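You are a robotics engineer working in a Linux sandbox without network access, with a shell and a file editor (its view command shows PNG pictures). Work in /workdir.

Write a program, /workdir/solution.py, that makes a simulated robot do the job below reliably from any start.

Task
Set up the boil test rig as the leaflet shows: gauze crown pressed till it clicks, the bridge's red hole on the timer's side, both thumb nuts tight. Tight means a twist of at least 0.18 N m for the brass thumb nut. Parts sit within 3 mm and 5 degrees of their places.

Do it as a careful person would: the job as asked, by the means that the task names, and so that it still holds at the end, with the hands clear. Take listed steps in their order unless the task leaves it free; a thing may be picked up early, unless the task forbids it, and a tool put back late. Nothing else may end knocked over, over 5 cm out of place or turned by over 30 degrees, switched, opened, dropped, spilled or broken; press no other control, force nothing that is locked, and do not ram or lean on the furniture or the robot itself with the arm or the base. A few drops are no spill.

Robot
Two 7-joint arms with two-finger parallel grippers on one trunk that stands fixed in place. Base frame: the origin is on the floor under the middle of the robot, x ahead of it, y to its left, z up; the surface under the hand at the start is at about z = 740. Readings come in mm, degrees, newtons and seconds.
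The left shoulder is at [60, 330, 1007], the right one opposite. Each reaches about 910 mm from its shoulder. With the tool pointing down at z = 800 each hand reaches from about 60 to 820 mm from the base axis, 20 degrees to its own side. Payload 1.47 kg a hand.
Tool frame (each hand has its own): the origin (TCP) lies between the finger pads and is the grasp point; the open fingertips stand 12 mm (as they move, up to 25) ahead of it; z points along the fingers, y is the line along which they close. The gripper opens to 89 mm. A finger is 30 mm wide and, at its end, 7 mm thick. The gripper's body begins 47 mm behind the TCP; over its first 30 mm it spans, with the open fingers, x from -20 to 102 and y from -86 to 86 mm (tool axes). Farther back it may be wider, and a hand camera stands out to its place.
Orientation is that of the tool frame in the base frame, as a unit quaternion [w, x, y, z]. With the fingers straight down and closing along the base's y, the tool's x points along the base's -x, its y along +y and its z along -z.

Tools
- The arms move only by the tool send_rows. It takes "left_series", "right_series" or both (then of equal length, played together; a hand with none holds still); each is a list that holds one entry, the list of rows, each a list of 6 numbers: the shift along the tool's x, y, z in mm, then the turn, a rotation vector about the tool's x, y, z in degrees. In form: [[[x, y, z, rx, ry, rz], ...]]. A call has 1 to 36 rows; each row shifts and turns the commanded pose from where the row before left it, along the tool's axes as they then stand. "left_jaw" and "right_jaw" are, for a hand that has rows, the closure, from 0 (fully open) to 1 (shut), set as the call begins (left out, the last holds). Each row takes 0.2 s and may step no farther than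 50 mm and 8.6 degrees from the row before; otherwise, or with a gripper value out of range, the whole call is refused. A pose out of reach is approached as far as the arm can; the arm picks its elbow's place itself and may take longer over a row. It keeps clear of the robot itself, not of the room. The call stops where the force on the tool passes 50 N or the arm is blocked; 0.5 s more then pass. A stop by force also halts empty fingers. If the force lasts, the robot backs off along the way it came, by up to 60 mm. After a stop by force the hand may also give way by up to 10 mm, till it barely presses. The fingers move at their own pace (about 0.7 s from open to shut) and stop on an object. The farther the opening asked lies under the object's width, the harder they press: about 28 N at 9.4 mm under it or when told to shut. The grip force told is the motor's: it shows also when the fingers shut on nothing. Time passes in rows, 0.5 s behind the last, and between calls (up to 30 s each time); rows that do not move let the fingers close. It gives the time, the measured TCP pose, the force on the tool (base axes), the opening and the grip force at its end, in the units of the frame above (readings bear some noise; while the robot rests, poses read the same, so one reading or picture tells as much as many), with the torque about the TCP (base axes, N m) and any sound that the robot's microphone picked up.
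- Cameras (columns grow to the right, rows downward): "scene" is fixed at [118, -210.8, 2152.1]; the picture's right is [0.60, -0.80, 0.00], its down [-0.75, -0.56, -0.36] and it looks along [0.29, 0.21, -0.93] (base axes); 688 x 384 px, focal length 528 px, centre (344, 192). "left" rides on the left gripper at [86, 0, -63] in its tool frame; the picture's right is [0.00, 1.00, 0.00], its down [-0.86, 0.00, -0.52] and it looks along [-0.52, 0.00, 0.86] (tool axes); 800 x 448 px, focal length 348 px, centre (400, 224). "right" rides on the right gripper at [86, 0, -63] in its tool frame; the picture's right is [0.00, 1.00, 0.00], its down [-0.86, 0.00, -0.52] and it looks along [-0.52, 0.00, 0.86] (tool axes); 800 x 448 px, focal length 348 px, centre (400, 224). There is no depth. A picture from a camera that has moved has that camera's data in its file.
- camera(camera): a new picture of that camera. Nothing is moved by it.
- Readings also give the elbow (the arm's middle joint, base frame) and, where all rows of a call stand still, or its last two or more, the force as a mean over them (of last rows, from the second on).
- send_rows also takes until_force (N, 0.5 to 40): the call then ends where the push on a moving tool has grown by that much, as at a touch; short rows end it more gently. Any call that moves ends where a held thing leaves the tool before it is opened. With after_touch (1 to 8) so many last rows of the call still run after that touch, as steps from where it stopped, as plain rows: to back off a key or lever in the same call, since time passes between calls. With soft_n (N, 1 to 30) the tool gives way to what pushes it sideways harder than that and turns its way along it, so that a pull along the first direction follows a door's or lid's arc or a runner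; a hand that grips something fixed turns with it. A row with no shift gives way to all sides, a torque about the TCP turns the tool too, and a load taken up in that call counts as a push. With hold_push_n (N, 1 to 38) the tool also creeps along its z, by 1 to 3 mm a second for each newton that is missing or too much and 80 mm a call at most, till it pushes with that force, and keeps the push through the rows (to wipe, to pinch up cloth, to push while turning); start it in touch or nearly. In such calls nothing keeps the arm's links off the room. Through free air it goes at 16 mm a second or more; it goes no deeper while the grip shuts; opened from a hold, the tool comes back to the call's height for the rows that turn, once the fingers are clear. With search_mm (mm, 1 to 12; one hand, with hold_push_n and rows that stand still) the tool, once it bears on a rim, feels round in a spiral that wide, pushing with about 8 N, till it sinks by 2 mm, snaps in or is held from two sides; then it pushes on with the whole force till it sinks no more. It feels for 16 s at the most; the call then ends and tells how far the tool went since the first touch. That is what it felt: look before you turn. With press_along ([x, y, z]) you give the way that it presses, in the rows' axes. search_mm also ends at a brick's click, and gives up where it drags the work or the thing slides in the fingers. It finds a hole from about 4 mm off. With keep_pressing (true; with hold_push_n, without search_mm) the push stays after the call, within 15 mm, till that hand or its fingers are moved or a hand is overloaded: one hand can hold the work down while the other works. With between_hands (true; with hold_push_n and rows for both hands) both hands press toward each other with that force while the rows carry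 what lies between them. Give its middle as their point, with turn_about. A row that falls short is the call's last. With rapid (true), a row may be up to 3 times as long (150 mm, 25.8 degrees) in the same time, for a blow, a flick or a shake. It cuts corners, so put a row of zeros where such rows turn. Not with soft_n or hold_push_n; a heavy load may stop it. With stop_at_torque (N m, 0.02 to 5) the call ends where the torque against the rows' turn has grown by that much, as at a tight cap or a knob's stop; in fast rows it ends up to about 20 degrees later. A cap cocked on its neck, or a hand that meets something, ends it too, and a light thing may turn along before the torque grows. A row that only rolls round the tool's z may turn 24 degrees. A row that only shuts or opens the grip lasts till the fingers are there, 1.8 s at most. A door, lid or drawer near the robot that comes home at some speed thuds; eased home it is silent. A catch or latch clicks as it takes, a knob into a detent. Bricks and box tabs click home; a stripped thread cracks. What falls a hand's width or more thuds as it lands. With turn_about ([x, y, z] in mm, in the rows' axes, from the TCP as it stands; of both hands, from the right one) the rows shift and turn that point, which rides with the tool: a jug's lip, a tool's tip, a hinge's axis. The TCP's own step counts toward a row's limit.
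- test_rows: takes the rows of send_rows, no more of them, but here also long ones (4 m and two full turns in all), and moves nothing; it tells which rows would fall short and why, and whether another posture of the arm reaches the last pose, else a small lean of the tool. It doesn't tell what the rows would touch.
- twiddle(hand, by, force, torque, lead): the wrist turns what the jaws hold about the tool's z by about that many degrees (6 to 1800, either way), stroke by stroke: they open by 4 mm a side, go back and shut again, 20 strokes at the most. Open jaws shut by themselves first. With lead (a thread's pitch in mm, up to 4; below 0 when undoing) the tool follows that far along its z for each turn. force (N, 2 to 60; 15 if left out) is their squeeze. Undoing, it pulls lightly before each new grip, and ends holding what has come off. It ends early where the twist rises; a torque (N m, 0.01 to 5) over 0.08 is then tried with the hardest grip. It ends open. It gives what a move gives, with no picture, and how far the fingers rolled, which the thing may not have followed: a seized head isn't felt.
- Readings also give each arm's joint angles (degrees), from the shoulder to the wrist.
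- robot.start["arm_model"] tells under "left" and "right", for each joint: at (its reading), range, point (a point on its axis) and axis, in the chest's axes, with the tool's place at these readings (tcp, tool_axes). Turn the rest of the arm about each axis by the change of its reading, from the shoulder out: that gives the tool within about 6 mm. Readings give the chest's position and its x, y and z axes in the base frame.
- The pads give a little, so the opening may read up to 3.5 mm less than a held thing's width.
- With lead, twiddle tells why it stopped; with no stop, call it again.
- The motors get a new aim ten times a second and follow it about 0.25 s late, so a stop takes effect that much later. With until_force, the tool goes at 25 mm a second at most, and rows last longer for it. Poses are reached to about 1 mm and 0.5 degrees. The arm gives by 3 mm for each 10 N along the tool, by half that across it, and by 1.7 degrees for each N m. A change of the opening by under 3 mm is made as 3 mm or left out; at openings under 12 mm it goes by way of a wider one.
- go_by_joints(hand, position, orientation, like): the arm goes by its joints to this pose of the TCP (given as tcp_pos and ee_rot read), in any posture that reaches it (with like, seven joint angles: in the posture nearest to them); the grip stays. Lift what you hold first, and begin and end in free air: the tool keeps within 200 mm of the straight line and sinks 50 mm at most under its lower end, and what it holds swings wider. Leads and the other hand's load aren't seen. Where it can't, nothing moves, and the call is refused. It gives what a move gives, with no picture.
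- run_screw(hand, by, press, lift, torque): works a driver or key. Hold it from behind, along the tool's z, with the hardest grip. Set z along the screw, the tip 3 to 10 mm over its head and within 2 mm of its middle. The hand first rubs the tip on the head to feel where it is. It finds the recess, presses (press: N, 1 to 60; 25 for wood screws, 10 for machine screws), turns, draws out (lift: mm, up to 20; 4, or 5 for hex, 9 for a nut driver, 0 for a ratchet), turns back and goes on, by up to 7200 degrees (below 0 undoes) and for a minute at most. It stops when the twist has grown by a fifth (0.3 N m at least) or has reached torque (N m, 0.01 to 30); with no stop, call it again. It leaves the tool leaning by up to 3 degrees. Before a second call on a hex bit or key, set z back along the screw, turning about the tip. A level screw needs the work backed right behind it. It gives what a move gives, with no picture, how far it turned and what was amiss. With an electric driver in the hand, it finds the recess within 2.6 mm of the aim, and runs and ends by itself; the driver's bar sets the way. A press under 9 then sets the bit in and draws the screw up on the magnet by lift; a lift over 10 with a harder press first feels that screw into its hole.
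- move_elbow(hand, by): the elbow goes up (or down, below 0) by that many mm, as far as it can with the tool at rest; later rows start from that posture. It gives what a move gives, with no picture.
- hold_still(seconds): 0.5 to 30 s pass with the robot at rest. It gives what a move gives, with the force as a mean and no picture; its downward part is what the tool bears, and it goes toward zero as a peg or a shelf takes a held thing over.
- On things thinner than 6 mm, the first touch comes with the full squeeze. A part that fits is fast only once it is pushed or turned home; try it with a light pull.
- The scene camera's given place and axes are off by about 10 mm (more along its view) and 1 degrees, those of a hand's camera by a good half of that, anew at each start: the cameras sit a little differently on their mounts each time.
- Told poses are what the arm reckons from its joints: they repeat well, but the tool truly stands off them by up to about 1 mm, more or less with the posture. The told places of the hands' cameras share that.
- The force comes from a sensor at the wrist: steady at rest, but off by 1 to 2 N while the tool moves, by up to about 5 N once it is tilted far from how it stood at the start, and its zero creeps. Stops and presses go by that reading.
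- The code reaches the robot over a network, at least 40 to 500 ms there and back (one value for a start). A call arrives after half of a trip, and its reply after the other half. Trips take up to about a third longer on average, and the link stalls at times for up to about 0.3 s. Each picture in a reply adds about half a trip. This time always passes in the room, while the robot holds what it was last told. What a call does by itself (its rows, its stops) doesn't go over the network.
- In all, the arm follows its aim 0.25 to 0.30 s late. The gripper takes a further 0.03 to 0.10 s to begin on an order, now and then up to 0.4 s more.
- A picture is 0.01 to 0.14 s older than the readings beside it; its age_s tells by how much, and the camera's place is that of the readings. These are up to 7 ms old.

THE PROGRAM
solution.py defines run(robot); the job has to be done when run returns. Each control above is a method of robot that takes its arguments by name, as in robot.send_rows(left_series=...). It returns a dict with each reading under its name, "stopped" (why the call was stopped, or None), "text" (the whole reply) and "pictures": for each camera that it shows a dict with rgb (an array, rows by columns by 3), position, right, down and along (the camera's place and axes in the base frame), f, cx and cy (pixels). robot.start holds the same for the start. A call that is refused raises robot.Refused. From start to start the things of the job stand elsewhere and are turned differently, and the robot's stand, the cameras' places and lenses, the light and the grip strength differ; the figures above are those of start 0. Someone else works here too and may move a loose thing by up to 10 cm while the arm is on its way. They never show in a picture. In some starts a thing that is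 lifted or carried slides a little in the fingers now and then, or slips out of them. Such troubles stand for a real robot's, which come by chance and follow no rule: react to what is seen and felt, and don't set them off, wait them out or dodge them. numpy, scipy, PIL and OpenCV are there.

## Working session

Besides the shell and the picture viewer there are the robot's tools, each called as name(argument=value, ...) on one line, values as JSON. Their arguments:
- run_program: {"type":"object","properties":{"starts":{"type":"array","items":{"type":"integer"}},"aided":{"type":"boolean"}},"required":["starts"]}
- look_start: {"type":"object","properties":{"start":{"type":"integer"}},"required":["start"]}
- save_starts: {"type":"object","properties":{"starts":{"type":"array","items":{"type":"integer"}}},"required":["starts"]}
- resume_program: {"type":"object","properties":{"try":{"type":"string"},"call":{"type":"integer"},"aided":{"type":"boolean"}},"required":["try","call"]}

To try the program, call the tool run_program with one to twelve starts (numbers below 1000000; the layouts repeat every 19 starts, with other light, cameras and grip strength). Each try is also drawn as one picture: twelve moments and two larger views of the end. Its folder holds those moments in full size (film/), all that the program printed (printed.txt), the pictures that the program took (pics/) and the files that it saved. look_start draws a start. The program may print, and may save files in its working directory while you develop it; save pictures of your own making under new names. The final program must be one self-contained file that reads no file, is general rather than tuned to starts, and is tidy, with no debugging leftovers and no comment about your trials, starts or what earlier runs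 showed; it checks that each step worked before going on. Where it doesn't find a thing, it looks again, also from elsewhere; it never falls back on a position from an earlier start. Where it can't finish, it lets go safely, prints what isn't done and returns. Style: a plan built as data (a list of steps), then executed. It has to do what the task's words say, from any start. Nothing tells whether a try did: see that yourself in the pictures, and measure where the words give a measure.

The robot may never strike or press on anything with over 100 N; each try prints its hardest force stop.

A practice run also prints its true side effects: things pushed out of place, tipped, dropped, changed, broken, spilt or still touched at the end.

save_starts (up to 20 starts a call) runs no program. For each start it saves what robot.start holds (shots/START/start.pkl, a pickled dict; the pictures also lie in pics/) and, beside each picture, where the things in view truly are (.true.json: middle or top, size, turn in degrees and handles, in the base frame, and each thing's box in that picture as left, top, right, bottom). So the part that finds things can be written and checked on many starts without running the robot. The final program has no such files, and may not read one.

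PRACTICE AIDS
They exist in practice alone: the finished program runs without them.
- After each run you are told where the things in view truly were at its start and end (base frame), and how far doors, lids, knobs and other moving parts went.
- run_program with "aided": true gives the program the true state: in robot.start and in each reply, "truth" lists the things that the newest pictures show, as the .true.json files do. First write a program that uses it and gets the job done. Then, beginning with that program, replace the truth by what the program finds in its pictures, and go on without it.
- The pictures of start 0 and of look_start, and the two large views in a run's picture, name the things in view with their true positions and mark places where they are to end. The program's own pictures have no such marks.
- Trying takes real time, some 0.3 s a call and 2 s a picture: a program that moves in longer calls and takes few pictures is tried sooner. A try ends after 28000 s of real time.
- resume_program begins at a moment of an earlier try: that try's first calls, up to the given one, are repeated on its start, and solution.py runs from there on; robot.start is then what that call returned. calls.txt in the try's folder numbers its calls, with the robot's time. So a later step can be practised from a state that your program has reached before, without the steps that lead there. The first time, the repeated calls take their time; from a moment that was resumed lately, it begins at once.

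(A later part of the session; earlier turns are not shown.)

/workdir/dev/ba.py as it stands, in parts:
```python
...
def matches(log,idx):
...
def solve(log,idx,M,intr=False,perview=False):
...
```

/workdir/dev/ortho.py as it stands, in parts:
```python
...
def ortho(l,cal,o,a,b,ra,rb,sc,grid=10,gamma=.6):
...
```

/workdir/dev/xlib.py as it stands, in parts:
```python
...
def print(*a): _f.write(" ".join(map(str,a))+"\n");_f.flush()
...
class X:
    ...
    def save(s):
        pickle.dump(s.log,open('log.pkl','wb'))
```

View /tmp/a.png

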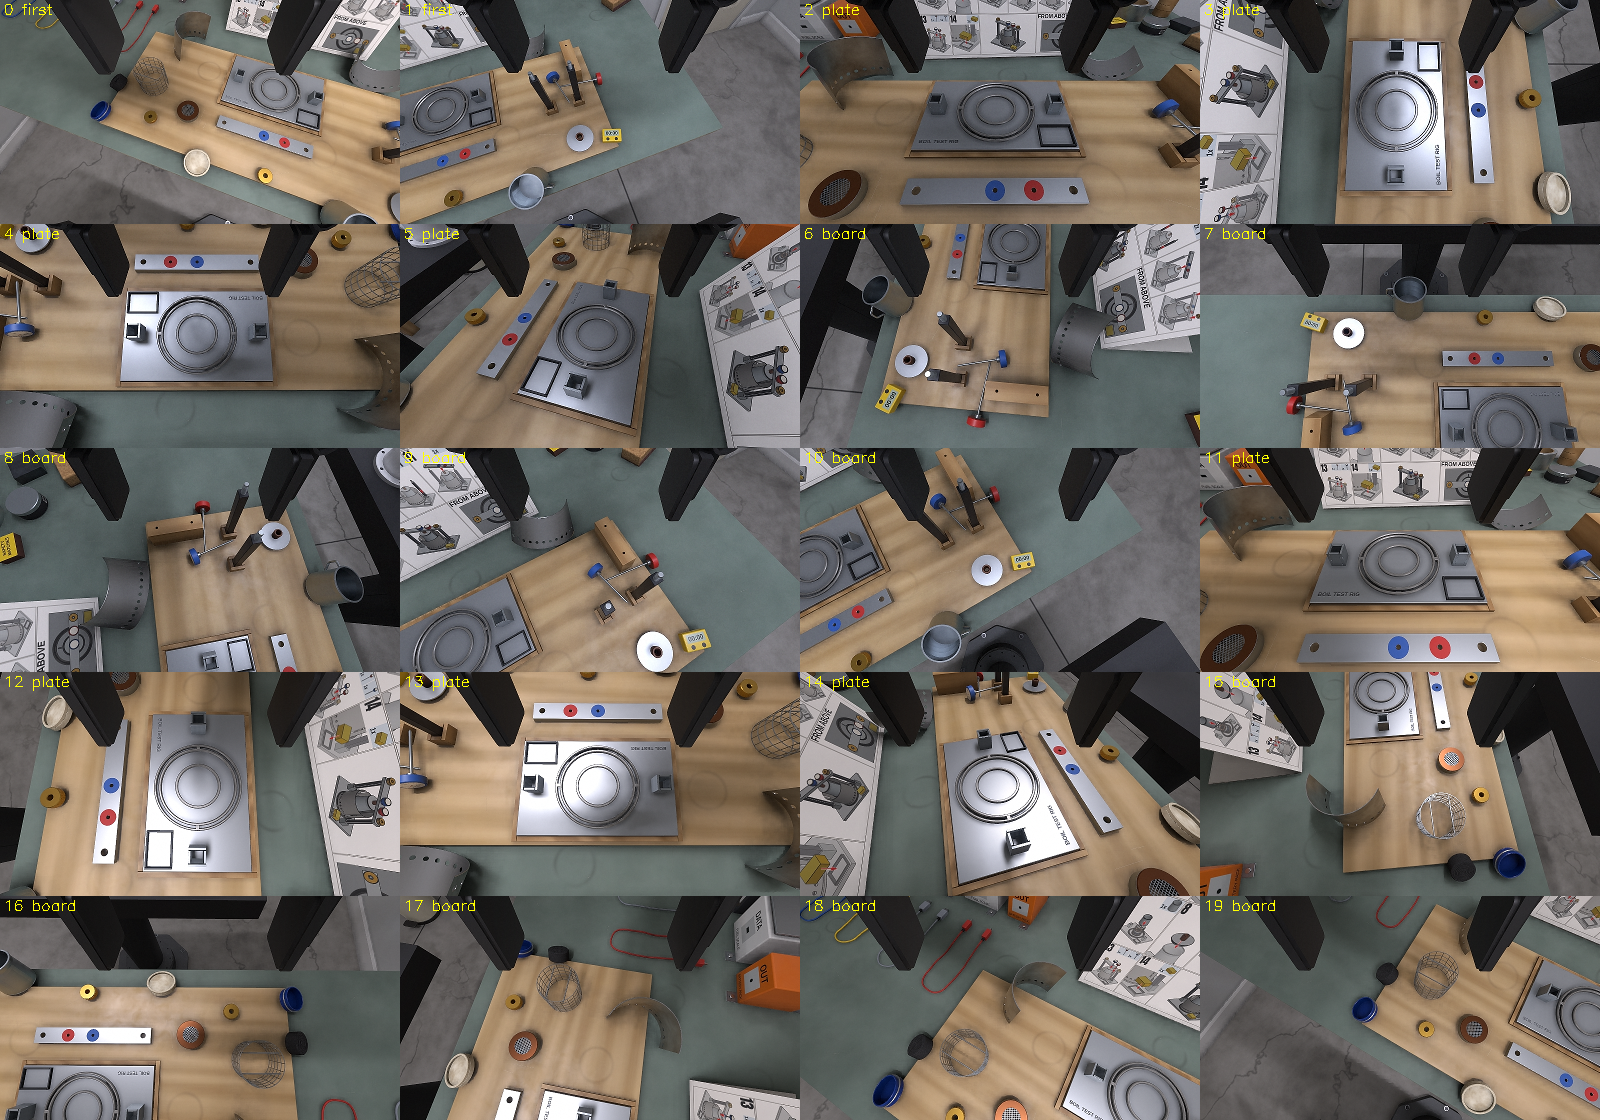

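run_program(starts=[0,2,3,4,6,7,8,9,11,12,13,14], aided=true)

```text
start 0: the program ran to its end; ended at 59 s after 42 calls; force stops 0; side effects: none; picture: runs/007_start0/film.png
truly, at the start (base frame, mm): cream heat pad middle [424.0, 417.0, 755.0], turned -118.0 degrees; blue burner cup middle [419.0, 334.0, 756.0], turned -12.0 degrees; black felt wick middle [503.0, 410.0, 763.0], turned -173.0 degrees; tall mesh pot stand middle [616.0, 389.0, 784.0], turned 75.0 degrees; tapered test pot middle [478.0, -173.0, 781.0], turned -105.0 degrees; vented test pot lid middle [448.0, -296.0, 764.0], turned 43.0 degrees; half windscreen middle [776.0, 301.0, 791.0], turned 49.0 degrees; half windscreen middle [690.0, -162.0, 794.0], turned 70.0 degrees; square post middle [580.0, -205.0, 831.0], turned -90.0 degrees; square post middle [580.0, -275.0, 831.0], turned -90.0 degrees; thermometer bridge middle [535.0, 50.0, 757.0], turned -90.0 degrees; blue dial thermometer middle [612.0, -316.0, 769.0], turned 179.0 degrees; red dial thermometer middle [721.0, -290.0, 810.0], turned -90.0 degrees; yellow timer middle [480.0, -57.0, 761.0], turned -47.0 degrees; gauze crown middle [606.0, 293.0, 760.0], turned -123.0 degrees; brass thumb nut middle [480.0, 130.0, 759.0], turned 135.0 degrees
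truly, at the end (base frame, mm): cream heat pad middle [424.0, 417.0, 755.0], turned -118.0 degrees; blue burner cup middle [419.0, 334.0, 756.0], turned -12.0 degrees; black felt wick middle [503.0, 410.0, 763.0], turned -173.0 degrees; tall mesh pot stand middle [616.0, 389.0, 784.0], turned 75.0 degrees; tapered test pot middle [478.0, -173.0, 781.0], turned -105.0 degrees; vented test pot lid middle [448.0, -296.0, 764.0], turned 43.0 degrees; half windscreen middle [776.0, 301.0, 791.0], turned 49.0 degrees; half windscreen middle [690.0, -162.0, 794.0], turned 70.0 degrees; square post middle [580.0, -205.0, 831.0], turned -90.0 degrees; square post middle [580.0, -275.0, 831.0], turned -90.0 degrees; thermometer bridge middle [535.0, 50.0, 757.0], turned -90.0 degrees; blue dial thermometer middle [612.0, -316.0, 769.0], turned 179.0 degrees; red dial thermometer middle [721.0, -290.0, 810.0], turned -90.0 degrees; yellow timer middle [480.0, -57.0, 761.0], turned -47.0 degrees; gauze crown middle [606.0, 293.0, 760.0], turned -123.0 degrees; brass thumb nut middle [480.0, 130.0, 759.0], turned 135.0 degrees

start 2: the program ran to its end; ended at 67 s after 42 calls; force stops 0; side effects: none; picture: runs/007_start2/film.png
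truly, at the start (base frame, mm): cream heat pad middle [483.0, 185.0, 758.0], turned -90.0 degrees; blue burner cup middle [483.0, 273.0, 760.0], turned -90.0 degrees; black felt wick middle [447.0, 392.0, 758.0], turned 130.0 degrees; tall mesh pot stand middle [598.0, 328.0, 784.0], turned -77.0 degrees; tapered test pot middle [471.0, -191.0, 781.0], turned -76.0 degrees; vented test pot lid middle [471.0, -334.0, 764.0], turned -112.0 degrees; half windscreen middle [793.0, 304.0, 789.0], turned 48.0 degrees; half windscreen middle [708.0, -210.0, 794.0], turned 17.0 degrees; square post middle [580.0, -255.0, 831.0], turned -90.0 degrees; square post middle [580.0, -325.0, 831.0], turned -90.0 degrees; thermometer bridge middle [535.0, 0.0, 757.0], turned -90.0 degrees; blue dial thermometer middle [669.0, -301.0, 769.0], turned -86.0 degrees; red dial thermometer middle [721.0, -340.0, 810.0], turned -90.0 degrees; yellow timer middle [632.0, -374.0, 761.0], turned 2.0 degrees; gauze crown middle [599.0, 169.0, 760.0], turned 1.0 degrees; brass thumb nut middle [424.0, 72.0, 750.0], turned 51.0 degrees
truly, at the end (base frame, mm): cream heat pad middle [483.0, 185.0, 758.0], turned -90.0 degrees; blue burner cup middle [483.0, 273.0, 760.0], turned -90.0 degrees; black felt wick middle [447.0, 392.0, 758.0], turned 130.0 degrees; tall mesh pot stand middle [598.0, 328.0, 784.0], turned -77.0 degrees; tapered test pot middle [471.0, -191.0, 781.0], turned -76.0 degrees; vented test pot lid middle [471.0, -334.0, 764.0], turned -112.0 degrees; half windscreen middle [793.0, 304.0, 789.0], turned 48.0 degrees; half windscreen middle [708.0, -210.0, 794.0], turned 17.0 degrees; square post middle [580.0, -255.0, 831.0], turned -90.0 degrees; square post middle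 [580.0, -325.0, 831.0], turned -90.0 degrees; thermometer bridge middle [535.0, 0.0, 757.0], turned -90.0 degrees; blue dial thermometer middle [669.0, -301.0, 769.0], turned -86.0 degrees; red dial thermometer middle [721.0, -340.0, 810.0], turned -90.0 degrees; yellow timer middle [632.0, -374.0, 761.0], turned 2.0 degrees; gauze crown middle [599.0, 169.0, 760.0], turned 1.0 degrees; brass thumb nut middle [424.0, 72.0, 750.0], turned 51.0 degrees

start 3: the program ran to its end; ended at 74 s after 42 calls; force stops 0; side effects: none; picture: runs/007_start3/film.png
truly, at the start (base frame, mm): cream heat pad middle [447.0, 84.0, 758.0], turned -25.0 degrees; blue burner cup middle [573.0, 329.0, 760.0], turned -83.0 degrees; black felt wick middle [655.0, 317.0, 763.0], turned -8.0 degrees; tall mesh pot stand middle [584.0, 148.0, 784.0], turned 146.0 degrees; tapered test pot middle [515.0, -243.0, 781.0], turned -176.0 degrees; vented test pot lid middle [440.0, -380.0, 764.0], turned -64.0 degrees; half windscreen middle [746.0, 129.0, 791.0], turned 173.0 degrees; half windscreen middle [730.0, -305.0, 791.0], turned -25.0 degrees; square post middle [580.0, -305.0, 831.0], turned -90.0 degrees; square post middle [580.0, -375.0, 831.0], turned -90.0 degrees; thermometer bridge middle [535.0, -50.0, 757.0], turned -90.0 degrees; blue dial thermometer middle [671.0, -420.0, 769.0], turned 78.0 degrees; red dial thermometer middle [722.0, -390.0, 810.0], turned -90.0 degrees; yellow timer middle [470.0, -98.0, 761.0], turned 141.0 degrees; gauze crown middle [483.0, 186.0, 760.0], turned -19.0 degrees; brass thumb nut middle [448.0, 16.0, 759.0], turned 6.0 degrees
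truly, at the end (base frame, mm): cream heat pad middle [447.0, 84.0, 758.0], turned -25.0 degrees; blue burner cup middle [573.0, 329.0, 760.0], turned -83.0 degrees; black felt wick middle [655.0, 317.0, 763.0], turned -8.0 degrees; tall mesh pot stand middle [584.0, 148.0, 784.0], turned 146.0 degrees; tapered test pot middle [515.0, -243.0, 781.0], turned -176.0 degrees; vented test pot lid middle [440.0, -380.0, 764.0], turned -64.0 degrees; half windscreen middle [746.0, 129.0, 791.0], turned 173.0 degrees; half windscreen middle [730.0, -305.0, 791.0], turned -25.0 degrees; square post middle [580.0, -305.0, 831.0], turned -90.0 degrees; square post middle [580.0, -375.0, 831.0], turned -90.0 degrees; thermometer bridge middle [535.0, -50.0, 757.0], turned -90.0 degrees; blue dial thermometer middle [671.0, -420.0, 769.0], turned 78.0 degrees; red dial thermometer middle [722.0, -390.0, 810.0], turned -90.0 degrees; yellow timer middle [470.0, -98.0, 761.0], turned 141.0 degrees; gauze crown middle [483.0, 186.0, 760.0], turned -19.0 degrees; brass thumb nut middle [448.0, 16.0, 759.0], turned 6.0 degrees

start 4: the program ran to its end; ended at 69 s after 42 calls; force stops 0; side effects: none; picture: runs/007_start4/film.png
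truly, at the start (base frame, mm): cream heat pad middle [465.0, 63.0, 758.0], turned 150.0 degrees; blue burner cup middle [419.0, 184.0, 756.0], turned 164.0 degrees; black felt wick middle [480.0, 301.0, 756.0], turned -167.0 degrees; tall mesh pot stand middle [639.0, 302.0, 779.0], turned -38.0 degrees; tapered test pot middle [449.0, -276.0, 781.0], turned -155.0 degrees; vented test pot lid middle [450.0, -422.0, 764.0], turned -67.0 degrees; half windscreen middle [709.0, 143.0, 794.0], turned 154.0 degrees; half windscreen middle [679.0, -336.0, 794.0], turned 65.0 degrees; square post middle [580.0, -355.0, 831.0], turned -90.0 degrees; square post middle [580.0, -425.0, 831.0], turned -90.0 degrees; thermometer bridge middle [535.0, -100.0, 757.0], turned -90.0 degrees; blue dial thermometer middle [656.0, -440.0, 799.0], turned -90.0 degrees; red dial thermometer middle [722.0, -440.0, 810.0], turned -90.0 degrees; yellow timer middle [550.0, -490.0, 756.0], turned -180.0 degrees; gauze crown middle [583.0, 155.0, 760.0], turned 67.0 degrees; brass thumb nut middle [470.0, -55.0, 759.0], turned -90.0 degrees
truly, at the end (base frame, mm): cream heat pad middle [465.0, 63.0, 758.0], turned 150.0 degrees; blue burner cup middle [419.0, 184.0, 756.0], turned 164.0 degrees; black felt wick middle [480.0, 301.0, 756.0], turned -167.0 degrees; tall mesh pot stand middle [639.0, 302.0, 779.0], turned -38.0 degrees; tapered test pot middle [449.0, -276.0, 781.0], turned -155.0 degrees; vented test pot lid middle [450.0, -422.0, 764.0], turned -67.0 degrees; half windscreen middle [709.0, 143.0, 794.0], turned 154.0 degrees; half windscreen middle [679.0, -336.0, 794.0], turned 65.0 degrees; square post middle [580.0, -355.0, 831.0], turned -90.0 degrees; square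 post middle [580.0, -425.0, 831.0], turned -90.0 degrees; thermometer bridge middle [535.0, -100.0, 757.0], turned -90.0 degrees; blue dial thermometer middle [656.0, -440.0, 799.0], turned -90.0 degrees; red dial thermometer middle [722.0, -440.0, 810.0], turned -90.0 degrees; yellow timer middle [550.0, -490.0, 756.0], turned -180.0 degrees; gauze crown middle [583.0, 155.0, 760.0], turned 67.0 degrees; brass thumb nut middle [470.0, -55.0, 759.0], turned -90.0 degrees

start 6: the program ran to its end; ended at 62 s after 42 calls; force stops 0; side effects: none; picture: runs/007_start6/film.png
truly, at the start (base frame, mm): cream heat pad middle [437.0, 218.0, 758.0], turned 11.0 degrees; blue burner cup middle [495.0, 450.0, 755.0], turned -22.0 degrees; black felt wick middle [371.0, 416.0, 758.0], turned -172.0 degrees; tall mesh pot stand middle [524.0, 337.0, 784.0], turned 26.0 degrees; tapered test pot middle [464.0, -133.0, 781.0], turned -5.0 degrees; vented test pot lid middle [410.0, -272.0, 764.0], turned 167.0 degrees; half windscreen middle [666.0, 333.0, 794.0], turned 17.0 degrees; half windscreen middle [741.0, -27.0, 782.0], turned -91.0 degrees; square post middle [530.0, -205.0, 831.0], turned -90.0 degrees; square post middle [530.0, -275.0, 831.0], turned -90.0 degrees; thermometer bridge middle [485.0, 50.0, 757.0], turned -90.0 degrees; blue dial thermometer middle [572.0, -297.0, 761.0], turned -5.0 degrees; red dial thermometer middle [671.0, -290.0, 810.0], turned -90.0 degrees; yellow timer middle [496.0, -321.0, 761.0], turned 12.0 degrees; gauze crown middle [557.0, 211.0, 760.0], turned 89.0 degrees; brass thumb nut middle [367.0, 212.0, 747.0], turned 5.0 degrees
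truly, at the end (base frame, mm): cream heat pad middle [437.0, 218.0, 758.0], turned 11.0 degrees; blue burner cup middle [495.0, 450.0, 755.0], turned -22.0 degrees; black felt wick middle [371.0, 416.0, 758.0], turned -172.0 degrees; tall mesh pot stand middle [524.0, 337.0, 784.0], turned 26.0 degrees; tapered test pot middle [464.0, -133.0, 781.0], turned -5.0 degrees; vented test pot lid middle [410.0, -272.0, 764.0], turned 167.0 degrees; half windscreen middle [666.0, 333.0, 794.0], turned 17.0 degrees; half windscreen middle [741.0, -27.0, 782.0], turned -91.0 degrees; square post middle [530.0, -205.0, 831.0], turned -90.0 degrees; square post middle [530.0, -275.0, 831.0], turned -90.0 degrees; thermometer bridge middle [485.0, 50.0, 757.0], turned -90.0 degrees; blue dial thermometer middle [572.0, -297.0, 761.0], turned -5.0 degrees; yellow timer middle [496.0, -321.0, 761.0], turned 12.0 degrees; gauze crown middle [557.0, 211.0, 760.0], turned 89.0 degrees; brass thumb nut middle [367.0, 212.0, 747.0], turned 5.0 degrees; brass thumb nut middle [406.0, -37.0, 759.0], turned -25.0 degrees

start 7: the program ran to its end; ended at 51 s after 42 calls; force stops 0; side effects: none; picture: runs/007_start7/film.png
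truly, at the start (base frame, mm): cream heat pad middle [447.0, 237.0, 758.0], turned -103.0 degrees; blue burner cup middle [614.0, 308.0, 760.0], turned -115.0 degrees; black felt wick middle [491.0, 322.0, 763.0], turned 176.0 degrees; tall mesh pot stand middle [530.0, 250.0, 784.0], turned -90.0 degrees; tapered test pot middle [417.0, -229.0, 781.0], turned -81.0 degrees; vented test pot lid middle [433.0, -411.0, 764.0], turned -74.0 degrees; half windscreen middle [674.0, 174.0, 794.0], turned -76.0 degrees; half windscreen middle [640.0, -278.0, 794.0], turned -56.0 degrees; square post middle [530.0, -305.0, 831.0], turned -90.0 degrees; square post middle [530.0, -375.0, 831.0], turned -90.0 degrees; thermometer bridge middle [485.0, -50.0, 757.0], turned -90.0 degrees; blue dial thermometer middle [606.0, -390.0, 799.0], turned -90.0 degrees; red dial thermometer middle [700.0, -433.0, 754.0], turned -68.0 degrees; yellow timer middle [516.0, -265.0, 761.0], turned -163.0 degrees; gauze crown middle [558.0, 128.0, 760.0], turned -177.0 degrees; brass thumb nut middle [447.0, 146.0, 759.0], turned -108.0 degrees
truly, at the end (base frame, mm): cream heat pad middle [447.0, 237.0, 758.0], turned -103.0 degrees; blue burner cup middle [614.0, 308.0, 760.0], turned -115.0 degrees; black felt wick middle [491.0, 322.0, 763.0], turned 176.0 degrees; tall mesh pot stand middle [530.0, 250.0, 784.0], turned -90.0 degrees; tapered test pot middle [417.0, -229.0, 781.0], turned -81.0 degrees; vented test pot lid middle [433.0, -411.0, 764.0], turned -74.0 degrees; half windscreen middle [674.0, 174.0, 794.0], turned -76.0 degrees; half windscreen middle [640.0, -278.0, 794.0], turned -56.0 degrees; square post middle [530.0, -305.0, 831.0], turned -90.0 degrees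; square post middle [530.0, -375.0, 831.0], turned -90.0 degrees; thermometer bridge middle [485.0, -50.0, 757.0], turned -90.0 degrees; blue dial thermometer middle [606.0, -390.0, 799.0], turned -90.0 degrees; red dial thermometer middle [700.0, -433.0, 754.0], turned -68.0 degrees; yellow timer middle [516.0, -265.0, 761.0], turned -163.0 degrees; gauze crown middle [558.0, 128.0, 760.0], turned -177.0 degrees; brass thumb nut middle [447.0, 146.0, 759.0], turned -108.0 degrees

start 8: the program ran to its end; ended at 53 s after 42 calls; force stops 0; side effects: none; picture: runs/007_start8/film.png
truly, at the start (base frame, mm): cream heat pad middle [362.0, 142.0, 758.0], turned 99.0 degrees; blue burner cup middle [383.0, 273.0, 760.0], turned -90.0 degrees; black felt wick middle [326.0, 374.0, 759.0], turned 12.0 degrees; tall mesh pot stand middle [480.0, 300.0, 784.0], turned -90.0 degrees; tapered test pot middle [330.0, -137.0, 782.0], turned -120.0 degrees; vented test pot lid middle [403.0, -357.0, 764.0], turned -162.0 degrees; half windscreen middle [583.0, 303.0, 794.0], turned -71.0 degrees; half windscreen middle [587.0, -171.0, 794.0], turned -173.0 degrees; square post middle [480.0, -255.0, 831.0], turned -90.0 degrees; square post middle [480.0, -325.0, 831.0], turned -90.0 degrees; thermometer bridge middle [435.0, 0.0, 757.0], turned -90.0 degrees; blue dial thermometer middle [556.0, -340.0, 799.0], turned -90.0 degrees; red dial thermometer middle [415.0, -282.0, 762.0], turned 83.0 degrees; yellow timer middle [450.0, -146.0, 761.0], turned 83.0 degrees; gauze crown middle [361.0, 61.0, 760.0], turned -120.0 degrees; brass thumb nut middle [538.0, 175.0, 759.0], turned 123.0 degrees
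truly, at the end (base frame, mm): cream heat pad middle [362.0, 142.0, 758.0], turned 99.0 degrees; blue burner cup middle [383.0, 273.0, 760.0], turned -90.0 degrees; black felt wick middle [326.0, 374.0, 759.0], turned 12.0 degrees; tall mesh pot stand middle [480.0, 300.0, 784.0], turned -90.0 degrees; tapered test pot middle [330.0, -137.0, 782.0], turned -120.0 degrees; vented test pot lid middle [403.0, -357.0, 764.0], turned -162.0 degrees; half windscreen middle [583.0, 303.0, 794.0], turned -71.0 degrees; half windscreen middle [587.0, -171.0, 794.0], turned -173.0 degrees; square post middle [480.0, -255.0, 831.0], turned -90.0 degrees; square post middle [480.0, -325.0, 831.0], turned -90.0 degrees; thermometer bridge middle [435.0, 0.0, 757.0], turned -90.0 degrees; blue dial thermometer middle [556.0, -340.0, 799.0], turned -90.0 degrees; red dial thermometer middle [415.0, -282.0, 762.0], turned 83.0 degrees; yellow timer middle [450.0, -146.0, 761.0], turned 83.0 degrees; gauze crown middle [361.0, 61.0, 760.0], turned -120.0 degrees; brass thumb nut middle [538.0, 175.0, 759.0], turned 123.0 degrees

start 9: the program ran to its end; ended at 51 s after 42 calls; force stops 0; side effects: none; picture: runs/007_start9/film.png
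truly, at the start (base frame, mm): cream heat pad middle [363.0, 89.0, 758.0], turned -137.0 degrees; blue burner cup middle [383.0, 173.0, 760.0], turned -90.0 degrees; black felt wick middle [358.0, 300.0, 757.0], turned -72.0 degrees; tall mesh pot stand middle [500.0, 219.0, 784.0], turned -40.0 degrees; tapered test pot middle [370.0, -501.0, 776.0], turned -97.0 degrees; vented test pot lid middle [399.0, -395.0, 764.0], turned -94.0 degrees; half windscreen middle [605.0, 150.0, 794.0], turned -90.0 degrees; half windscreen middle [605.0, -320.0, 794.0], turned -90.0 degrees; square post middle [480.0, -355.0, 831.0], turned -90.0 degrees; square post middle [480.0, -425.0, 831.0], turned -90.0 degrees; thermometer bridge middle [435.0, -100.0, 757.0], turned -90.0 degrees; blue dial thermometer middle [553.0, -415.0, 769.0], turned -92.0 degrees; red dial thermometer middle [622.0, -440.0, 810.0], turned -90.0 degrees; yellow timer middle [477.0, -296.0, 761.0], turned 49.0 degrees; gauze crown middle [474.0, 104.0, 760.0], turned 134.0 degrees; brass thumb nut middle [369.0, -3.0, 759.0], turned -15.0 degrees
truly, at the end (base frame, mm): cream heat pad middle [363.0, 89.0, 758.0], turned -137.0 degrees; blue burner cup middle [383.0, 173.0, 760.0], turned -90.0 degrees; black felt wick middle [358.0, 300.0, 757.0], turned -72.0 degrees; tall mesh pot stand middle [500.0, 219.0, 784.0], turned -40.0 degrees; tapered test pot middle [370.0, -501.0, 776.0], turned -97.0 degrees; vented test pot lid middle [399.0, -395.0, 764.0], turned -94.0 degrees; half windscreen middle [605.0, 150.0, 794.0], turned -90.0 degrees; half windscreen middle [605.0, -320.0, 794.0], turned -90.0 degrees; square post middle [480.0, -355.0, 831.0], turned -90.0 degrees; square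 post middle [480.0, -425.0, 831.0], turned -90.0 degrees; thermometer bridge middle [435.0, -100.0, 757.0], turned -90.0 degrees; blue dial thermometer middle [553.0, -415.0, 769.0], turned -92.0 degrees; red dial thermometer middle [622.0, -440.0, 810.0], turned -90.0 degrees; yellow timer middle [477.0, -296.0, 761.0], turned 49.0 degrees; gauze crown middle [474.0, 104.0, 760.0], turned 134.0 degrees; brass thumb nut middle [369.0, -3.0, 759.0], turned -15.0 degrees

start 11: the program ran to its end; ended at 56 s after 42 calls; force stops 0; side effects: none; picture: runs/007_start11/film.png
truly, at the start (base frame, mm): cream heat pad middle [424.0, 225.0, 755.0], turned 11.0 degrees; blue burner cup middle [556.0, 449.0, 755.0], turned -125.0 degrees; black felt wick middle [422.0, 352.0, 758.0], turned 20.0 degrees; tall mesh pot stand middle [636.0, 346.0, 784.0], turned -149.0 degrees; tapered test pot middle [451.0, -93.0, 781.0], turned 90.0 degrees; vented test pot lid middle [448.0, -245.0, 764.0], turned -62.0 degrees; half windscreen middle [728.0, 249.0, 794.0], turned -91.0 degrees; half windscreen middle [707.0, -171.0, 794.0], turned -86.0 degrees; square post middle [580.0, -205.0, 831.0], turned -90.0 degrees; square post middle [580.0, -275.0, 831.0], turned -90.0 degrees; thermometer bridge middle [548.0, 78.0, 757.0], turned 93.0 degrees; blue dial thermometer middle [696.0, -176.0, 799.0], turned -38.0 degrees; red dial thermometer middle [721.0, -290.0, 810.0], turned -90.0 degrees; yellow timer middle [624.0, -123.0, 761.0], turned -58.0 degrees; gauze crown middle [457.0, 83.0, 760.0], turned 151.0 degrees; brass thumb nut middle [490.0, 271.0, 759.0], turned 90.0 degrees
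truly, at the end (base frame, mm): cream heat pad middle [424.0, 225.0, 755.0], turned 11.0 degrees; blue burner cup middle [556.0, 449.0, 755.0], turned -125.0 degrees; black felt wick middle [422.0, 352.0, 758.0], turned 20.0 degrees; tall mesh pot stand middle [636.0, 346.0, 784.0], turned -149.0 degrees; tapered test pot middle [451.0, -93.0, 781.0], turned 90.0 degrees; vented test pot lid middle [448.0, -245.0, 764.0], turned -62.0 degrees; half windscreen middle [728.0, 249.0, 794.0], turned -91.0 degrees; half windscreen middle [707.0, -171.0, 794.0], turned -86.0 degrees; square post middle [580.0, -205.0, 831.0], turned -90.0 degrees; square post middle [580.0, -275.0, 831.0], turned -90.0 degrees; thermometer bridge middle [548.0, 78.0, 757.0], turned 93.0 degrees; blue dial thermometer middle [696.0, -176.0, 799.0], turned -38.0 degrees; red dial thermometer middle [721.0, -290.0, 810.0], turned -90.0 degrees; yellow timer middle [624.0, -123.0, 761.0], turned -58.0 degrees; gauze crown middle [457.0, 83.0, 760.0], turned 151.0 degrees; brass thumb nut middle [490.0, 271.0, 759.0], turned 90.0 degrees

start 12: the program ran to its end; ended at 62 s after 42 calls; force stops 0; side effects: none; picture: runs/007_start12/film.png
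truly, at the start (base frame, mm): cream heat pad middle [443.0, 52.0, 758.0], turned -114.0 degrees; blue burner cup middle [459.0, 222.0, 760.0], turned 120.0 degrees; black felt wick middle [541.0, 274.0, 763.0], turned 98.0 degrees; tall mesh pot stand middle [580.0, 200.0, 784.0], turned -90.0 degrees; tapered test pot middle [477.0, -279.0, 781.0], turned 127.0 degrees; vented test pot lid middle [495.0, -442.0, 764.0], turned -104.0 degrees; half windscreen middle [779.0, 163.0, 790.0], turned 10.0 degrees; half windscreen middle [696.0, -295.0, 794.0], turned 176.0 degrees; square post middle [580.0, -355.0, 831.0], turned -90.0 degrees; square post middle [580.0, -425.0, 831.0], turned -90.0 degrees; thermometer bridge middle [539.0, -77.0, 757.0], turned 77.0 degrees; blue dial thermometer middle [598.0, -468.0, 769.0], turned 156.0 degrees; red dial thermometer middle [721.0, -440.0, 810.0], turned -90.0 degrees; yellow timer middle [590.0, -285.0, 761.0], turned -90.0 degrees; gauze crown middle [633.0, 77.0, 760.0], turned 2.0 degrees; brass thumb nut middle [448.0, -23.0, 759.0], turned -143.0 degrees
truly, at the end (base frame, mm): cream heat pad middle [443.0, 52.0, 758.0], turned -114.0 degrees; blue burner cup middle [459.0, 222.0, 760.0], turned 120.0 degrees; black felt wick middle [541.0, 274.0, 763.0], turned 98.0 degrees; tall mesh pot stand middle [580.0, 200.0, 784.0], turned -90.0 degrees; tapered test pot middle [477.0, -279.0, 781.0], turned 127.0 degrees; vented test pot lid middle [495.0, -442.0, 764.0], turned -104.0 degrees; half windscreen middle [779.0, 163.0, 790.0], turned 10.0 degrees; half windscreen middle [696.0, -295.0, 794.0], turned 176.0 degrees; square post middle [580.0, -355.0, 831.0], turned -90.0 degrees; square post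 middle [580.0, -425.0, 831.0], turned -90.0 degrees; thermometer bridge middle [539.0, -77.0, 757.0], turned 77.0 degrees; blue dial thermometer middle [598.0, -468.0, 769.0], turned 156.0 degrees; red dial thermometer middle [721.0, -440.0, 810.0], turned -90.0 degrees; yellow timer middle [590.0, -285.0, 761.0], turned -90.0 degrees; gauze crown middle [633.0, 77.0, 760.0], turned 2.0 degrees; brass thumb nut middle [448.0, -23.0, 759.0], turned -143.0 degrees

start 13: the program ran to its end; ended at 59 s after 42 calls; force stops 0; side effects: none; picture: runs/007_start13/film.png
truly, at the start (base frame, mm): cream heat pad middle [433.0, 235.0, 758.0], turned -90.0 degrees; blue burner cup middle [394.0, 314.0, 760.0], turned 20.0 degrees; black felt wick middle [376.0, 400.0, 759.0], turned 108.0 degrees; tall mesh pot stand middle [574.0, 272.0, 784.0], turned -133.0 degrees; tapered test pot middle [389.0, -89.0, 781.0], turned 134.0 degrees; vented test pot lid middle [462.0, -259.0, 764.0], turned 86.0 degrees; half windscreen middle [687.0, 255.0, 794.0], turned -98.0 degrees; half windscreen middle [712.0, -139.0, 791.0], turned 148.0 degrees; square post middle [530.0, -205.0, 831.0], turned -90.0 degrees; square post middle [530.0, -275.0, 831.0], turned -90.0 degrees; thermometer bridge middle [485.0, 50.0, 757.0], turned -90.0 degrees; blue dial thermometer middle [606.0, -290.0, 799.0], turned -90.0 degrees; red dial thermometer middle [582.0, -207.0, 762.0], turned 12.0 degrees; yellow timer middle [481.0, -336.0, 759.0], turned -143.0 degrees; gauze crown middle [564.0, 436.0, 758.0], turned -103.0 degrees; brass thumb nut middle [436.0, 163.0, 759.0], turned -41.0 degrees
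truly, at the end (base frame, mm): cream heat pad middle [433.0, 235.0, 758.0], turned -90.0 degrees; blue burner cup middle [394.0, 314.0, 760.0], turned 20.0 degrees; black felt wick middle [376.0, 400.0, 759.0], turned 108.0 degrees; tall mesh pot stand middle [574.0, 272.0, 784.0], turned -133.0 degrees; tapered test pot middle [389.0, -89.0, 781.0], turned 134.0 degrees; vented test pot lid middle [462.0, -259.0, 764.0], turned 86.0 degrees; half windscreen middle [687.0, 255.0, 794.0], turned -98.0 degrees; half windscreen middle [712.0, -139.0, 791.0], turned 148.0 degrees; square post middle [530.0, -205.0, 831.0], turned -90.0 degrees; square post middle [530.0, -275.0, 831.0], turned -90.0 degrees; thermometer bridge middle [485.0, 50.0, 757.0], turned -90.0 degrees; blue dial thermometer middle [606.0, -290.0, 799.0], turned -90.0 degrees; red dial thermometer middle [582.0, -207.0, 762.0], turned 12.0 degrees; yellow timer middle [481.0, -336.0, 759.0], turned -143.0 degrees; gauze crown middle [564.0, 436.0, 758.0], turned -103.0 degrees; brass thumb nut middle [436.0, 163.0, 759.0], turned -41.0 degrees

start 14: the program ran to its end; ended at 57 s after 42 calls; force stops 0; side effects: none; picture: runs/007_start14/film.png
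truly, at the start (base frame, mm): cream heat pad middle [383.0, 135.0, 758.0], turned -90.0 degrees; blue burner cup middle [342.0, 231.0, 760.0], turned 180.0 degrees; black felt wick middle [555.0, 315.0, 763.0], turned -94.0 degrees; tall mesh pot stand middle [477.0, 190.0, 784.0], turned 174.0 degrees; tapered test pot middle [391.0, -240.0, 781.0], turned -90.0 degrees; vented test pot lid middle [362.0, -372.0, 764.0], turned -135.0 degrees; half windscreen middle [633.0, 192.0, 794.0], turned 138.0 degrees; half windscreen middle [664.0, -235.0, 790.0], turned -3.0 degrees; square post middle [480.0, -305.0, 831.0], turned -90.0 degrees; square post middle [480.0, -375.0, 831.0], turned -90.0 degrees; thermometer bridge middle [435.0, -50.0, 757.0], turned -90.0 degrees; blue dial thermometer middle [567.0, -364.0, 769.0], turned -96.0 degrees; red dial thermometer middle [622.0, -390.0, 810.0], turned -90.0 degrees; yellow timer middle [473.0, -246.0, 761.0], turned 158.0 degrees; gauze crown middle [387.0, 336.0, 758.0], turned 4.0 degrees; brass thumb nut middle [317.0, 141.0, 747.0], turned -125.0 degrees
truly, at the end (base frame, mm): cream heat pad middle [383.0, 135.0, 758.0], turned -90.0 degrees; blue burner cup middle [342.0, 231.0, 760.0], turned 180.0 degrees; black felt wick middle [555.0, 315.0, 763.0], turned -94.0 degrees; tall mesh pot stand middle [477.0, 190.0, 784.0], turned 174.0 degrees; tapered test pot middle [391.0, -240.0, 781.0], turned -90.0 degrees; vented test pot lid middle [362.0, -372.0, 764.0], turned -135.0 degrees; half windscreen middle [633.0, 192.0, 794.0], turned 138.0 degrees; half windscreen middle [664.0, -235.0, 790.0], turned -3.0 degrees; square post middle [480.0, -305.0, 831.0], turned -90.0 degrees; square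 post middle [480.0, -375.0, 831.0], turned -90.0 degrees; thermometer bridge middle [435.0, -50.0, 757.0], turned -90.0 degrees; blue dial thermometer middle [567.0, -364.0, 769.0], turned -96.0 degrees; red dial thermometer middle [622.0, -390.0, 810.0], turned -90.0 degrees; yellow timer middle [473.0, -246.0, 761.0], turned 158.0 degrees; gauze crown middle [387.0, 336.0, 758.0], turned 4.0 degrees; brass thumb nut middle [317.0, 141.0, 747.0], turned -125.0 degrees
```

run_program(starts=[15,16,17,18], aided=true)

```text
start 15: the program ran to its end; ended at 54 s after 42 calls; force stops 0; side effects: none; picture: runs/008_start15/film.png
truly, at the start (base frame, mm): cream heat pad middle [325.0, 41.0, 755.0], turned -90.0 degrees; blue burner cup middle [341.0, -39.0, 760.0], turned 152.0 degrees; black felt wick middle [328.0, 195.0, 760.0], turned -171.0 degrees; tall mesh pot stand middle [469.0, 278.0, 784.0], turned -133.0 degrees; tapered test pot middle [412.0, -275.0, 781.0], turned -96.0 degrees; vented test pot lid middle [360.0, -436.0, 764.0], turned -104.0 degrees; half windscreen middle [650.0, 179.0, 790.0], turned -133.0 degrees; half windscreen middle [615.0, -281.0, 794.0], turned -164.0 degrees; square post middle [480.0, -355.0, 831.0], turned -90.0 degrees; square post middle [480.0, -425.0, 831.0], turned -90.0 degrees; thermometer bridge middle [442.0, -94.0, 757.0], turned -81.0 degrees; blue dial thermometer middle [556.0, -440.0, 799.0], turned -90.0 degrees; red dial thermometer middle [526.0, -360.0, 762.0], turned 52.0 degrees; yellow timer middle [501.0, -275.0, 761.0], turned -52.0 degrees; gauze crown middle [391.0, 123.0, 760.0], turned 1.0 degrees; brass thumb nut middle [547.0, 163.0, 759.0], turned 177.0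 degrees
truly, at the end (base frame, mm): cream heat pad middle [325.0, 41.0, 755.0], turned -90.0 degrees; blue burner cup middle [341.0, -39.0, 760.0], turned 152.0 degrees; black felt wick middle [328.0, 195.0, 760.0], turned -171.0 degrees; tall mesh pot stand middle [469.0, 278.0, 784.0], turned -133.0 degrees; tapered test pot middle [412.0, -275.0, 781.0], turned -96.0 degrees; vented test pot lid middle [360.0, -436.0, 764.0], turned -104.0 degrees; half windscreen middle [650.0, 179.0, 790.0], turned -133.0 degrees; half windscreen middle [615.0, -281.0, 794.0], turned -164.0 degrees; square post middle [480.0, -355.0, 831.0], turned -90.0 degrees; square post middle [480.0, -425.0, 831.0], turned -90.0 degrees; thermometer bridge middle [442.0, -94.0, 757.0], turned -81.0 degrees; blue dial thermometer middle [556.0, -440.0, 799.0], turned -90.0 degrees; red dial thermometer middle [526.0, -360.0, 762.0], turned 52.0 degrees; yellow timer middle [501.0, -275.0, 761.0], turned -52.0 degrees; gauze crown middle [391.0, 123.0, 760.0], turned 1.0 degrees; brass thumb nut middle [547.0, 163.0, 759.0], turned 177.0 degrees

start 16: the program ran to its end; ended at 67 s after 42 calls; force stops 0; side effects: none; picture: runs/008_start16/film.png
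truly, at the start (base frame, mm): cream heat pad middle [405.0, 137.0, 758.0], turned -3.0 degrees; blue burner cup middle [359.0, 233.0, 760.0], turned -16.0 degrees; black felt wick middle [379.0, 344.0, 758.0], turned 64.0 degrees; tall mesh pot stand middle [508.0, 234.0, 784.0], turned 28.0 degrees; tapered test pot middle [391.0, -240.0, 781.0], turned -90.0 degrees; vented test pot lid middle [358.0, -417.0, 764.0], turned 0.0 degrees; half windscreen middle [624.0, 201.0, 794.0], turned 101.0 degrees; half windscreen middle [673.0, -257.0, 790.0], turned 1.0 degrees; square post middle [480.0, -305.0, 831.0], turned -90.0 degrees; square post middle [480.0, -375.0, 831.0], turned -90.0 degrees; thermometer bridge middle [435.0, -50.0, 757.0], turned -90.0 degrees; blue dial thermometer middle [535.0, -365.0, 769.0], turned -26.0 degrees; red dial thermometer middle [355.0, -329.0, 756.0], turned -129.0 degrees; yellow timer middle [364.0, -171.0, 761.0], turned -25.0 degrees; gauze crown middle [477.0, 140.0, 760.0], turned -90.0 degrees; brass thumb nut middle [317.0, 84.0, 747.0], turned 22.0 degrees
truly, at the end (base frame, mm): cream heat pad middle [405.0, 137.0, 758.0], turned -3.0 degrees; blue burner cup middle [359.0, 233.0, 760.0], turned -16.0 degrees; black felt wick middle [379.0, 344.0, 758.0], turned 64.0 degrees; tall mesh pot stand middle [508.0, 234.0, 784.0], turned 28.0 degrees; tapered test pot middle [391.0, -240.0, 781.0], turned -90.0 degrees; vented test pot lid middle [358.0, -417.0, 764.0], turned 0.0 degrees; half windscreen middle [624.0, 201.0, 794.0], turned 101.0 degrees; half windscreen middle [673.0, -257.0, 790.0], turned 1.0 degrees; square post middle [480.0, -305.0, 831.0], turned -90.0 degrees; square post middle [480.0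, -375.0, 831.0], turned -90.0 degrees; thermometer bridge middle [435.0, -50.0, 757.0], turned -90.0 degrees; blue dial thermometer middle [535.0, -365.0, 769.0], turned -26.0 degrees; red dial thermometer middle [355.0, -329.0, 756.0], turned -129.0 degrees; yellow timer middle [364.0, -171.0, 761.0], turned -25.0 degrees; gauze crown middle [477.0, 140.0, 760.0], turned -90.0 degrees; brass thumb nut middle [317.0, 84.0, 747.0], turned 22.0 degrees

start 17: the program ran to its end; ended at 66 s after 42 calls; force stops 0; side effects: none; picture: runs/008_start17/film.png
truly, at the start (base frame, mm): cream heat pad middle [433.0, 185.0, 758.0], turned -90.0 degrees; blue burner cup middle [435.0, 292.0, 760.0], turned -11.0 degrees; black felt wick middle [420.0, 113.0, 763.0], turned 139.0 degrees; tall mesh pot stand middle [557.0, 316.0, 784.0], turned -36.0 degrees; tapered test pot middle [399.0, -185.0, 781.0], turned 114.0 degrees; vented test pot lid middle [433.0, -300.0, 764.0], turned -90.0 degrees; half windscreen middle [766.0, 306.0, 768.0], turned -89.0 degrees; half windscreen middle [690.0, -226.0, 794.0], turned -88.0 degrees; square post middle [530.0, -255.0, 831.0], turned -90.0 degrees; square post middle [530.0, -325.0, 831.0], turned -90.0 degrees; thermometer bridge middle [485.0, 0.0, 757.0], turned -90.0 degrees; blue dial thermometer middle [591.0, -309.0, 762.0], turned -37.0 degrees; red dial thermometer middle [673.0, -340.0, 810.0], turned -90.0 degrees; yellow timer middle [441.0, -372.0, 761.0], turned -70.0 degrees; gauze crown middle [569.0, 187.0, 760.0], turned 8.0 degrees; brass thumb nut middle [420.0, 45.0, 759.0], turned -90.0 degrees
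truly, at the end (base frame, mm): cream heat pad middle [433.0, 185.0, 758.0], turned -90.0 degrees; blue burner cup middle [435.0, 292.0, 760.0], turned -11.0 degrees; black felt wick middle [420.0, 113.0, 763.0], turned 139.0 degrees; tall mesh pot stand middle [557.0, 316.0, 784.0], turned -36.0 degrees; tapered test pot middle [399.0, -185.0, 781.0], turned 114.0 degrees; vented test pot lid middle [433.0, -300.0, 764.0], turned -90.0 degrees; half windscreen middle [766.0, 306.0, 768.0], turned -89.0 degrees; half windscreen middle [690.0, -226.0, 794.0], turned -88.0 degrees; square post middle [530.0, -255.0, 831.0], turned -90.0 degrees; square post middle [530.0, -325.0, 831.0], turned -90.0 degrees; thermometer bridge middle [485.0, 0.0, 757.0], turned -90.0 degrees; blue dial thermometer middle [591.0, -309.0, 762.0], turned -37.0 degrees; red dial thermometer middle [673.0, -340.0, 810.0], turned -90.0 degrees; yellow timer middle [441.0, -372.0, 761.0], turned -70.0 degrees; gauze crown middle [569.0, 187.0, 760.0], turned 8.0 degrees; brass thumb nut middle [420.0, 45.0, 759.0], turned -90.0 degrees

start 18: the program ran to its end; ended at 56 s after 42 calls; force stops 0; side effects: none; picture: runs/008_start18/film.png
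truly, at the start (base frame, mm): cream heat pad middle [614.0, 258.0, 758.0], turned 80.0 degrees; blue burner cup middle [542.0, 446.0, 756.0], turned -121.0 degrees; black felt wick middle [420.0, 210.0, 763.0], turned -105.0 degrees; tall mesh pot stand middle [384.0, 411.0, 779.0], turned 151.0 degrees; tapered test pot middle [495.0, -123.0, 781.0], turned 86.0 degrees; vented test pot lid middle [449.0, -311.0, 764.0], turned 11.0 degrees; half windscreen middle [754.0, 289.0, 789.0], turned -165.0 degrees; half windscreen middle [669.0, -178.0, 794.0], turned -174.0 degrees; square post middle [530.0, -205.0, 831.0], turned -90.0 degrees; square post middle [530.0, -275.0, 831.0], turned -90.0 degrees; thermometer bridge middle [485.0, 50.0, 757.0], turned -90.0 degrees; blue dial thermometer middle [573.0, -369.0, 787.0], turned 8.0 degrees; red dial thermometer middle [672.0, -290.0, 810.0], turned -90.0 degrees; yellow timer middle [369.0, -55.0, 756.0], turned 161.0 degrees; gauze crown middle [369.0, 303.0, 755.0], turned 22.0 degrees; brass thumb nut middle [394.0, 133.0, 759.0], turned 38.0 degrees
truly, at the end (base frame, mm): cream heat pad middle [614.0, 258.0, 758.0], turned 80.0 degrees; blue burner cup middle [542.0, 446.0, 756.0], turned -121.0 degrees; black felt wick middle [420.0, 210.0, 763.0], turned -105.0 degrees; tall mesh pot stand middle [384.0, 411.0, 779.0], turned 151.0 degrees; tapered test pot middle [495.0, -123.0, 781.0], turned 86.0 degrees; vented test pot lid middle [449.0, -311.0, 764.0], turned 11.0 degrees; half windscreen middle [754.0, 289.0, 789.0], turned -165.0 degrees; half windscreen middle [669.0, -178.0, 794.0], turned -174.0 degrees; square post middle [530.0, -205.0, 831.0], turned -90.0 degrees; square post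 middle [530.0, -275.0, 831.0], turned -90.0 degrees; thermometer bridge middle [485.0, 50.0, 757.0], turned -90.0 degrees; blue dial thermometer middle [573.0, -369.0, 787.0], turned 8.0 degrees; red dial thermometer middle [672.0, -290.0, 810.0], turned -90.0 degrees; yellow timer middle [369.0, -55.0, 756.0], turned 161.0 degrees; gauze crown middle [369.0, 303.0, 755.0], turned 22.0 degrees; brass thumb nut middle [394.0, 133.0, 759.0], turned 38.0 degrees
```

```bash
cd /workdir; mkdir -p survey; for d in runs/00[678]_*; do n=${d##*start}; ln -sf ../$d/log.pkl survey/$n.pkl; echo -n "$n:$(grep -c REF $d/log.txt):$(grep -v -E 'None \[\]$' $d/log.txt | grep -c ^jt) "; done
```

```text
1:0:0 10:0:0 5:0:0 0:0:0 11:0:0 12:0:0 13:0:0 14:0:0 2:0:0 3:0:0 4:0:0 6:0:0 7:0:0 8:0:0 9:0:0 15:0:0 16:0:0 17:0:0 18:0:0 
```

```bash
cd /workdir; cat > dev/t1.py <<'E'
import sys;sys.path.insert(0,'dev')
from ba import *
for s in map(int,sys.argv[1:]):
    log=pickle.load(open(f'survey/{s}.pkl','rb'))
    M=matches(log,range(len(log)));M=M[np.random.rand(len(M))<5000/len(M)];x=solve(log,None,M);np.save(f'dev/cal_s{s}.npy',x[:20].reshape(2,10)[:,:6])
E
python3 dev/t1.py 1 9; python3 - <<'E'
import sys;sys.path.insert(0,'/workdir/dev')
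from ortho import *
log=pickle.load(open('survey/9.pkl','rb'));cal=np.load('dev/cal_s9.npy')
o=np.array([565,-100,760.])
ims=[ortho(log[i],cal,o,[0,-1,0],[-1,0,0],(-130,130),(-90,90),5.5,10,.9) for i in (4,)]
cv2.imwrite('/tmp/a.png',np.vstack(ims))
# height sweep: sharpness of the median over views
for name,(y0,y1,x0,x1) in dict(text=(55,110,-72,-55),rings=(-30,30,-66,-50),inner=(-20,20,-36,-26),frame=(-100,-65,-72,-60),sock=(84,104,-12,12)).items():
    out=[]
    for z in np.arange(752,790,1.):
        a=np.array([cv2.cvtColor(ortho(log[i],cal,[565,-100,z],[0,1,0],[1,0,0],(y0,y1),(x0,x1),3,1000,1),6).astype('f4') for i in (2,3,4,5,11,12,13,14)])
        a=np.array([cv2.GaussianBlur(b,(0,0),1)-cv2.GaussianBlur(b,(0,0),4) for b in a])[:,12:,12:];a/=a.std((1,2),keepdims=True)
        out.append(a.mean(0).std())
    print(name,752+np.argmax(out),np.round(max(out),2))
E
```

```text
n 1867 4395 med 0.33423752696128806
[[-1.94  1.84  6.55 -0.22 -0.21 -0.19 -0.    0.    0.   -0.  ]
 [-3.13  0.12 -6.98  0.66 -0.39 -0.15  0.   -0.   -0.   -0.  ]]
n 1595 5015 med 0.2587012677797309
[[ 2.73  0.19 -8.82  0.12 -0.13  0.51 -0.    0.    0.   -0.  ]
 [-0.27 -1.9   0.64 -0.33  0.07  0.21 -0.    0.   -0.    0.  ]]
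text 763 0.61
rings 768 0.55
inner 766 0.5
frame 764 0.72
sock 788 0.56
```

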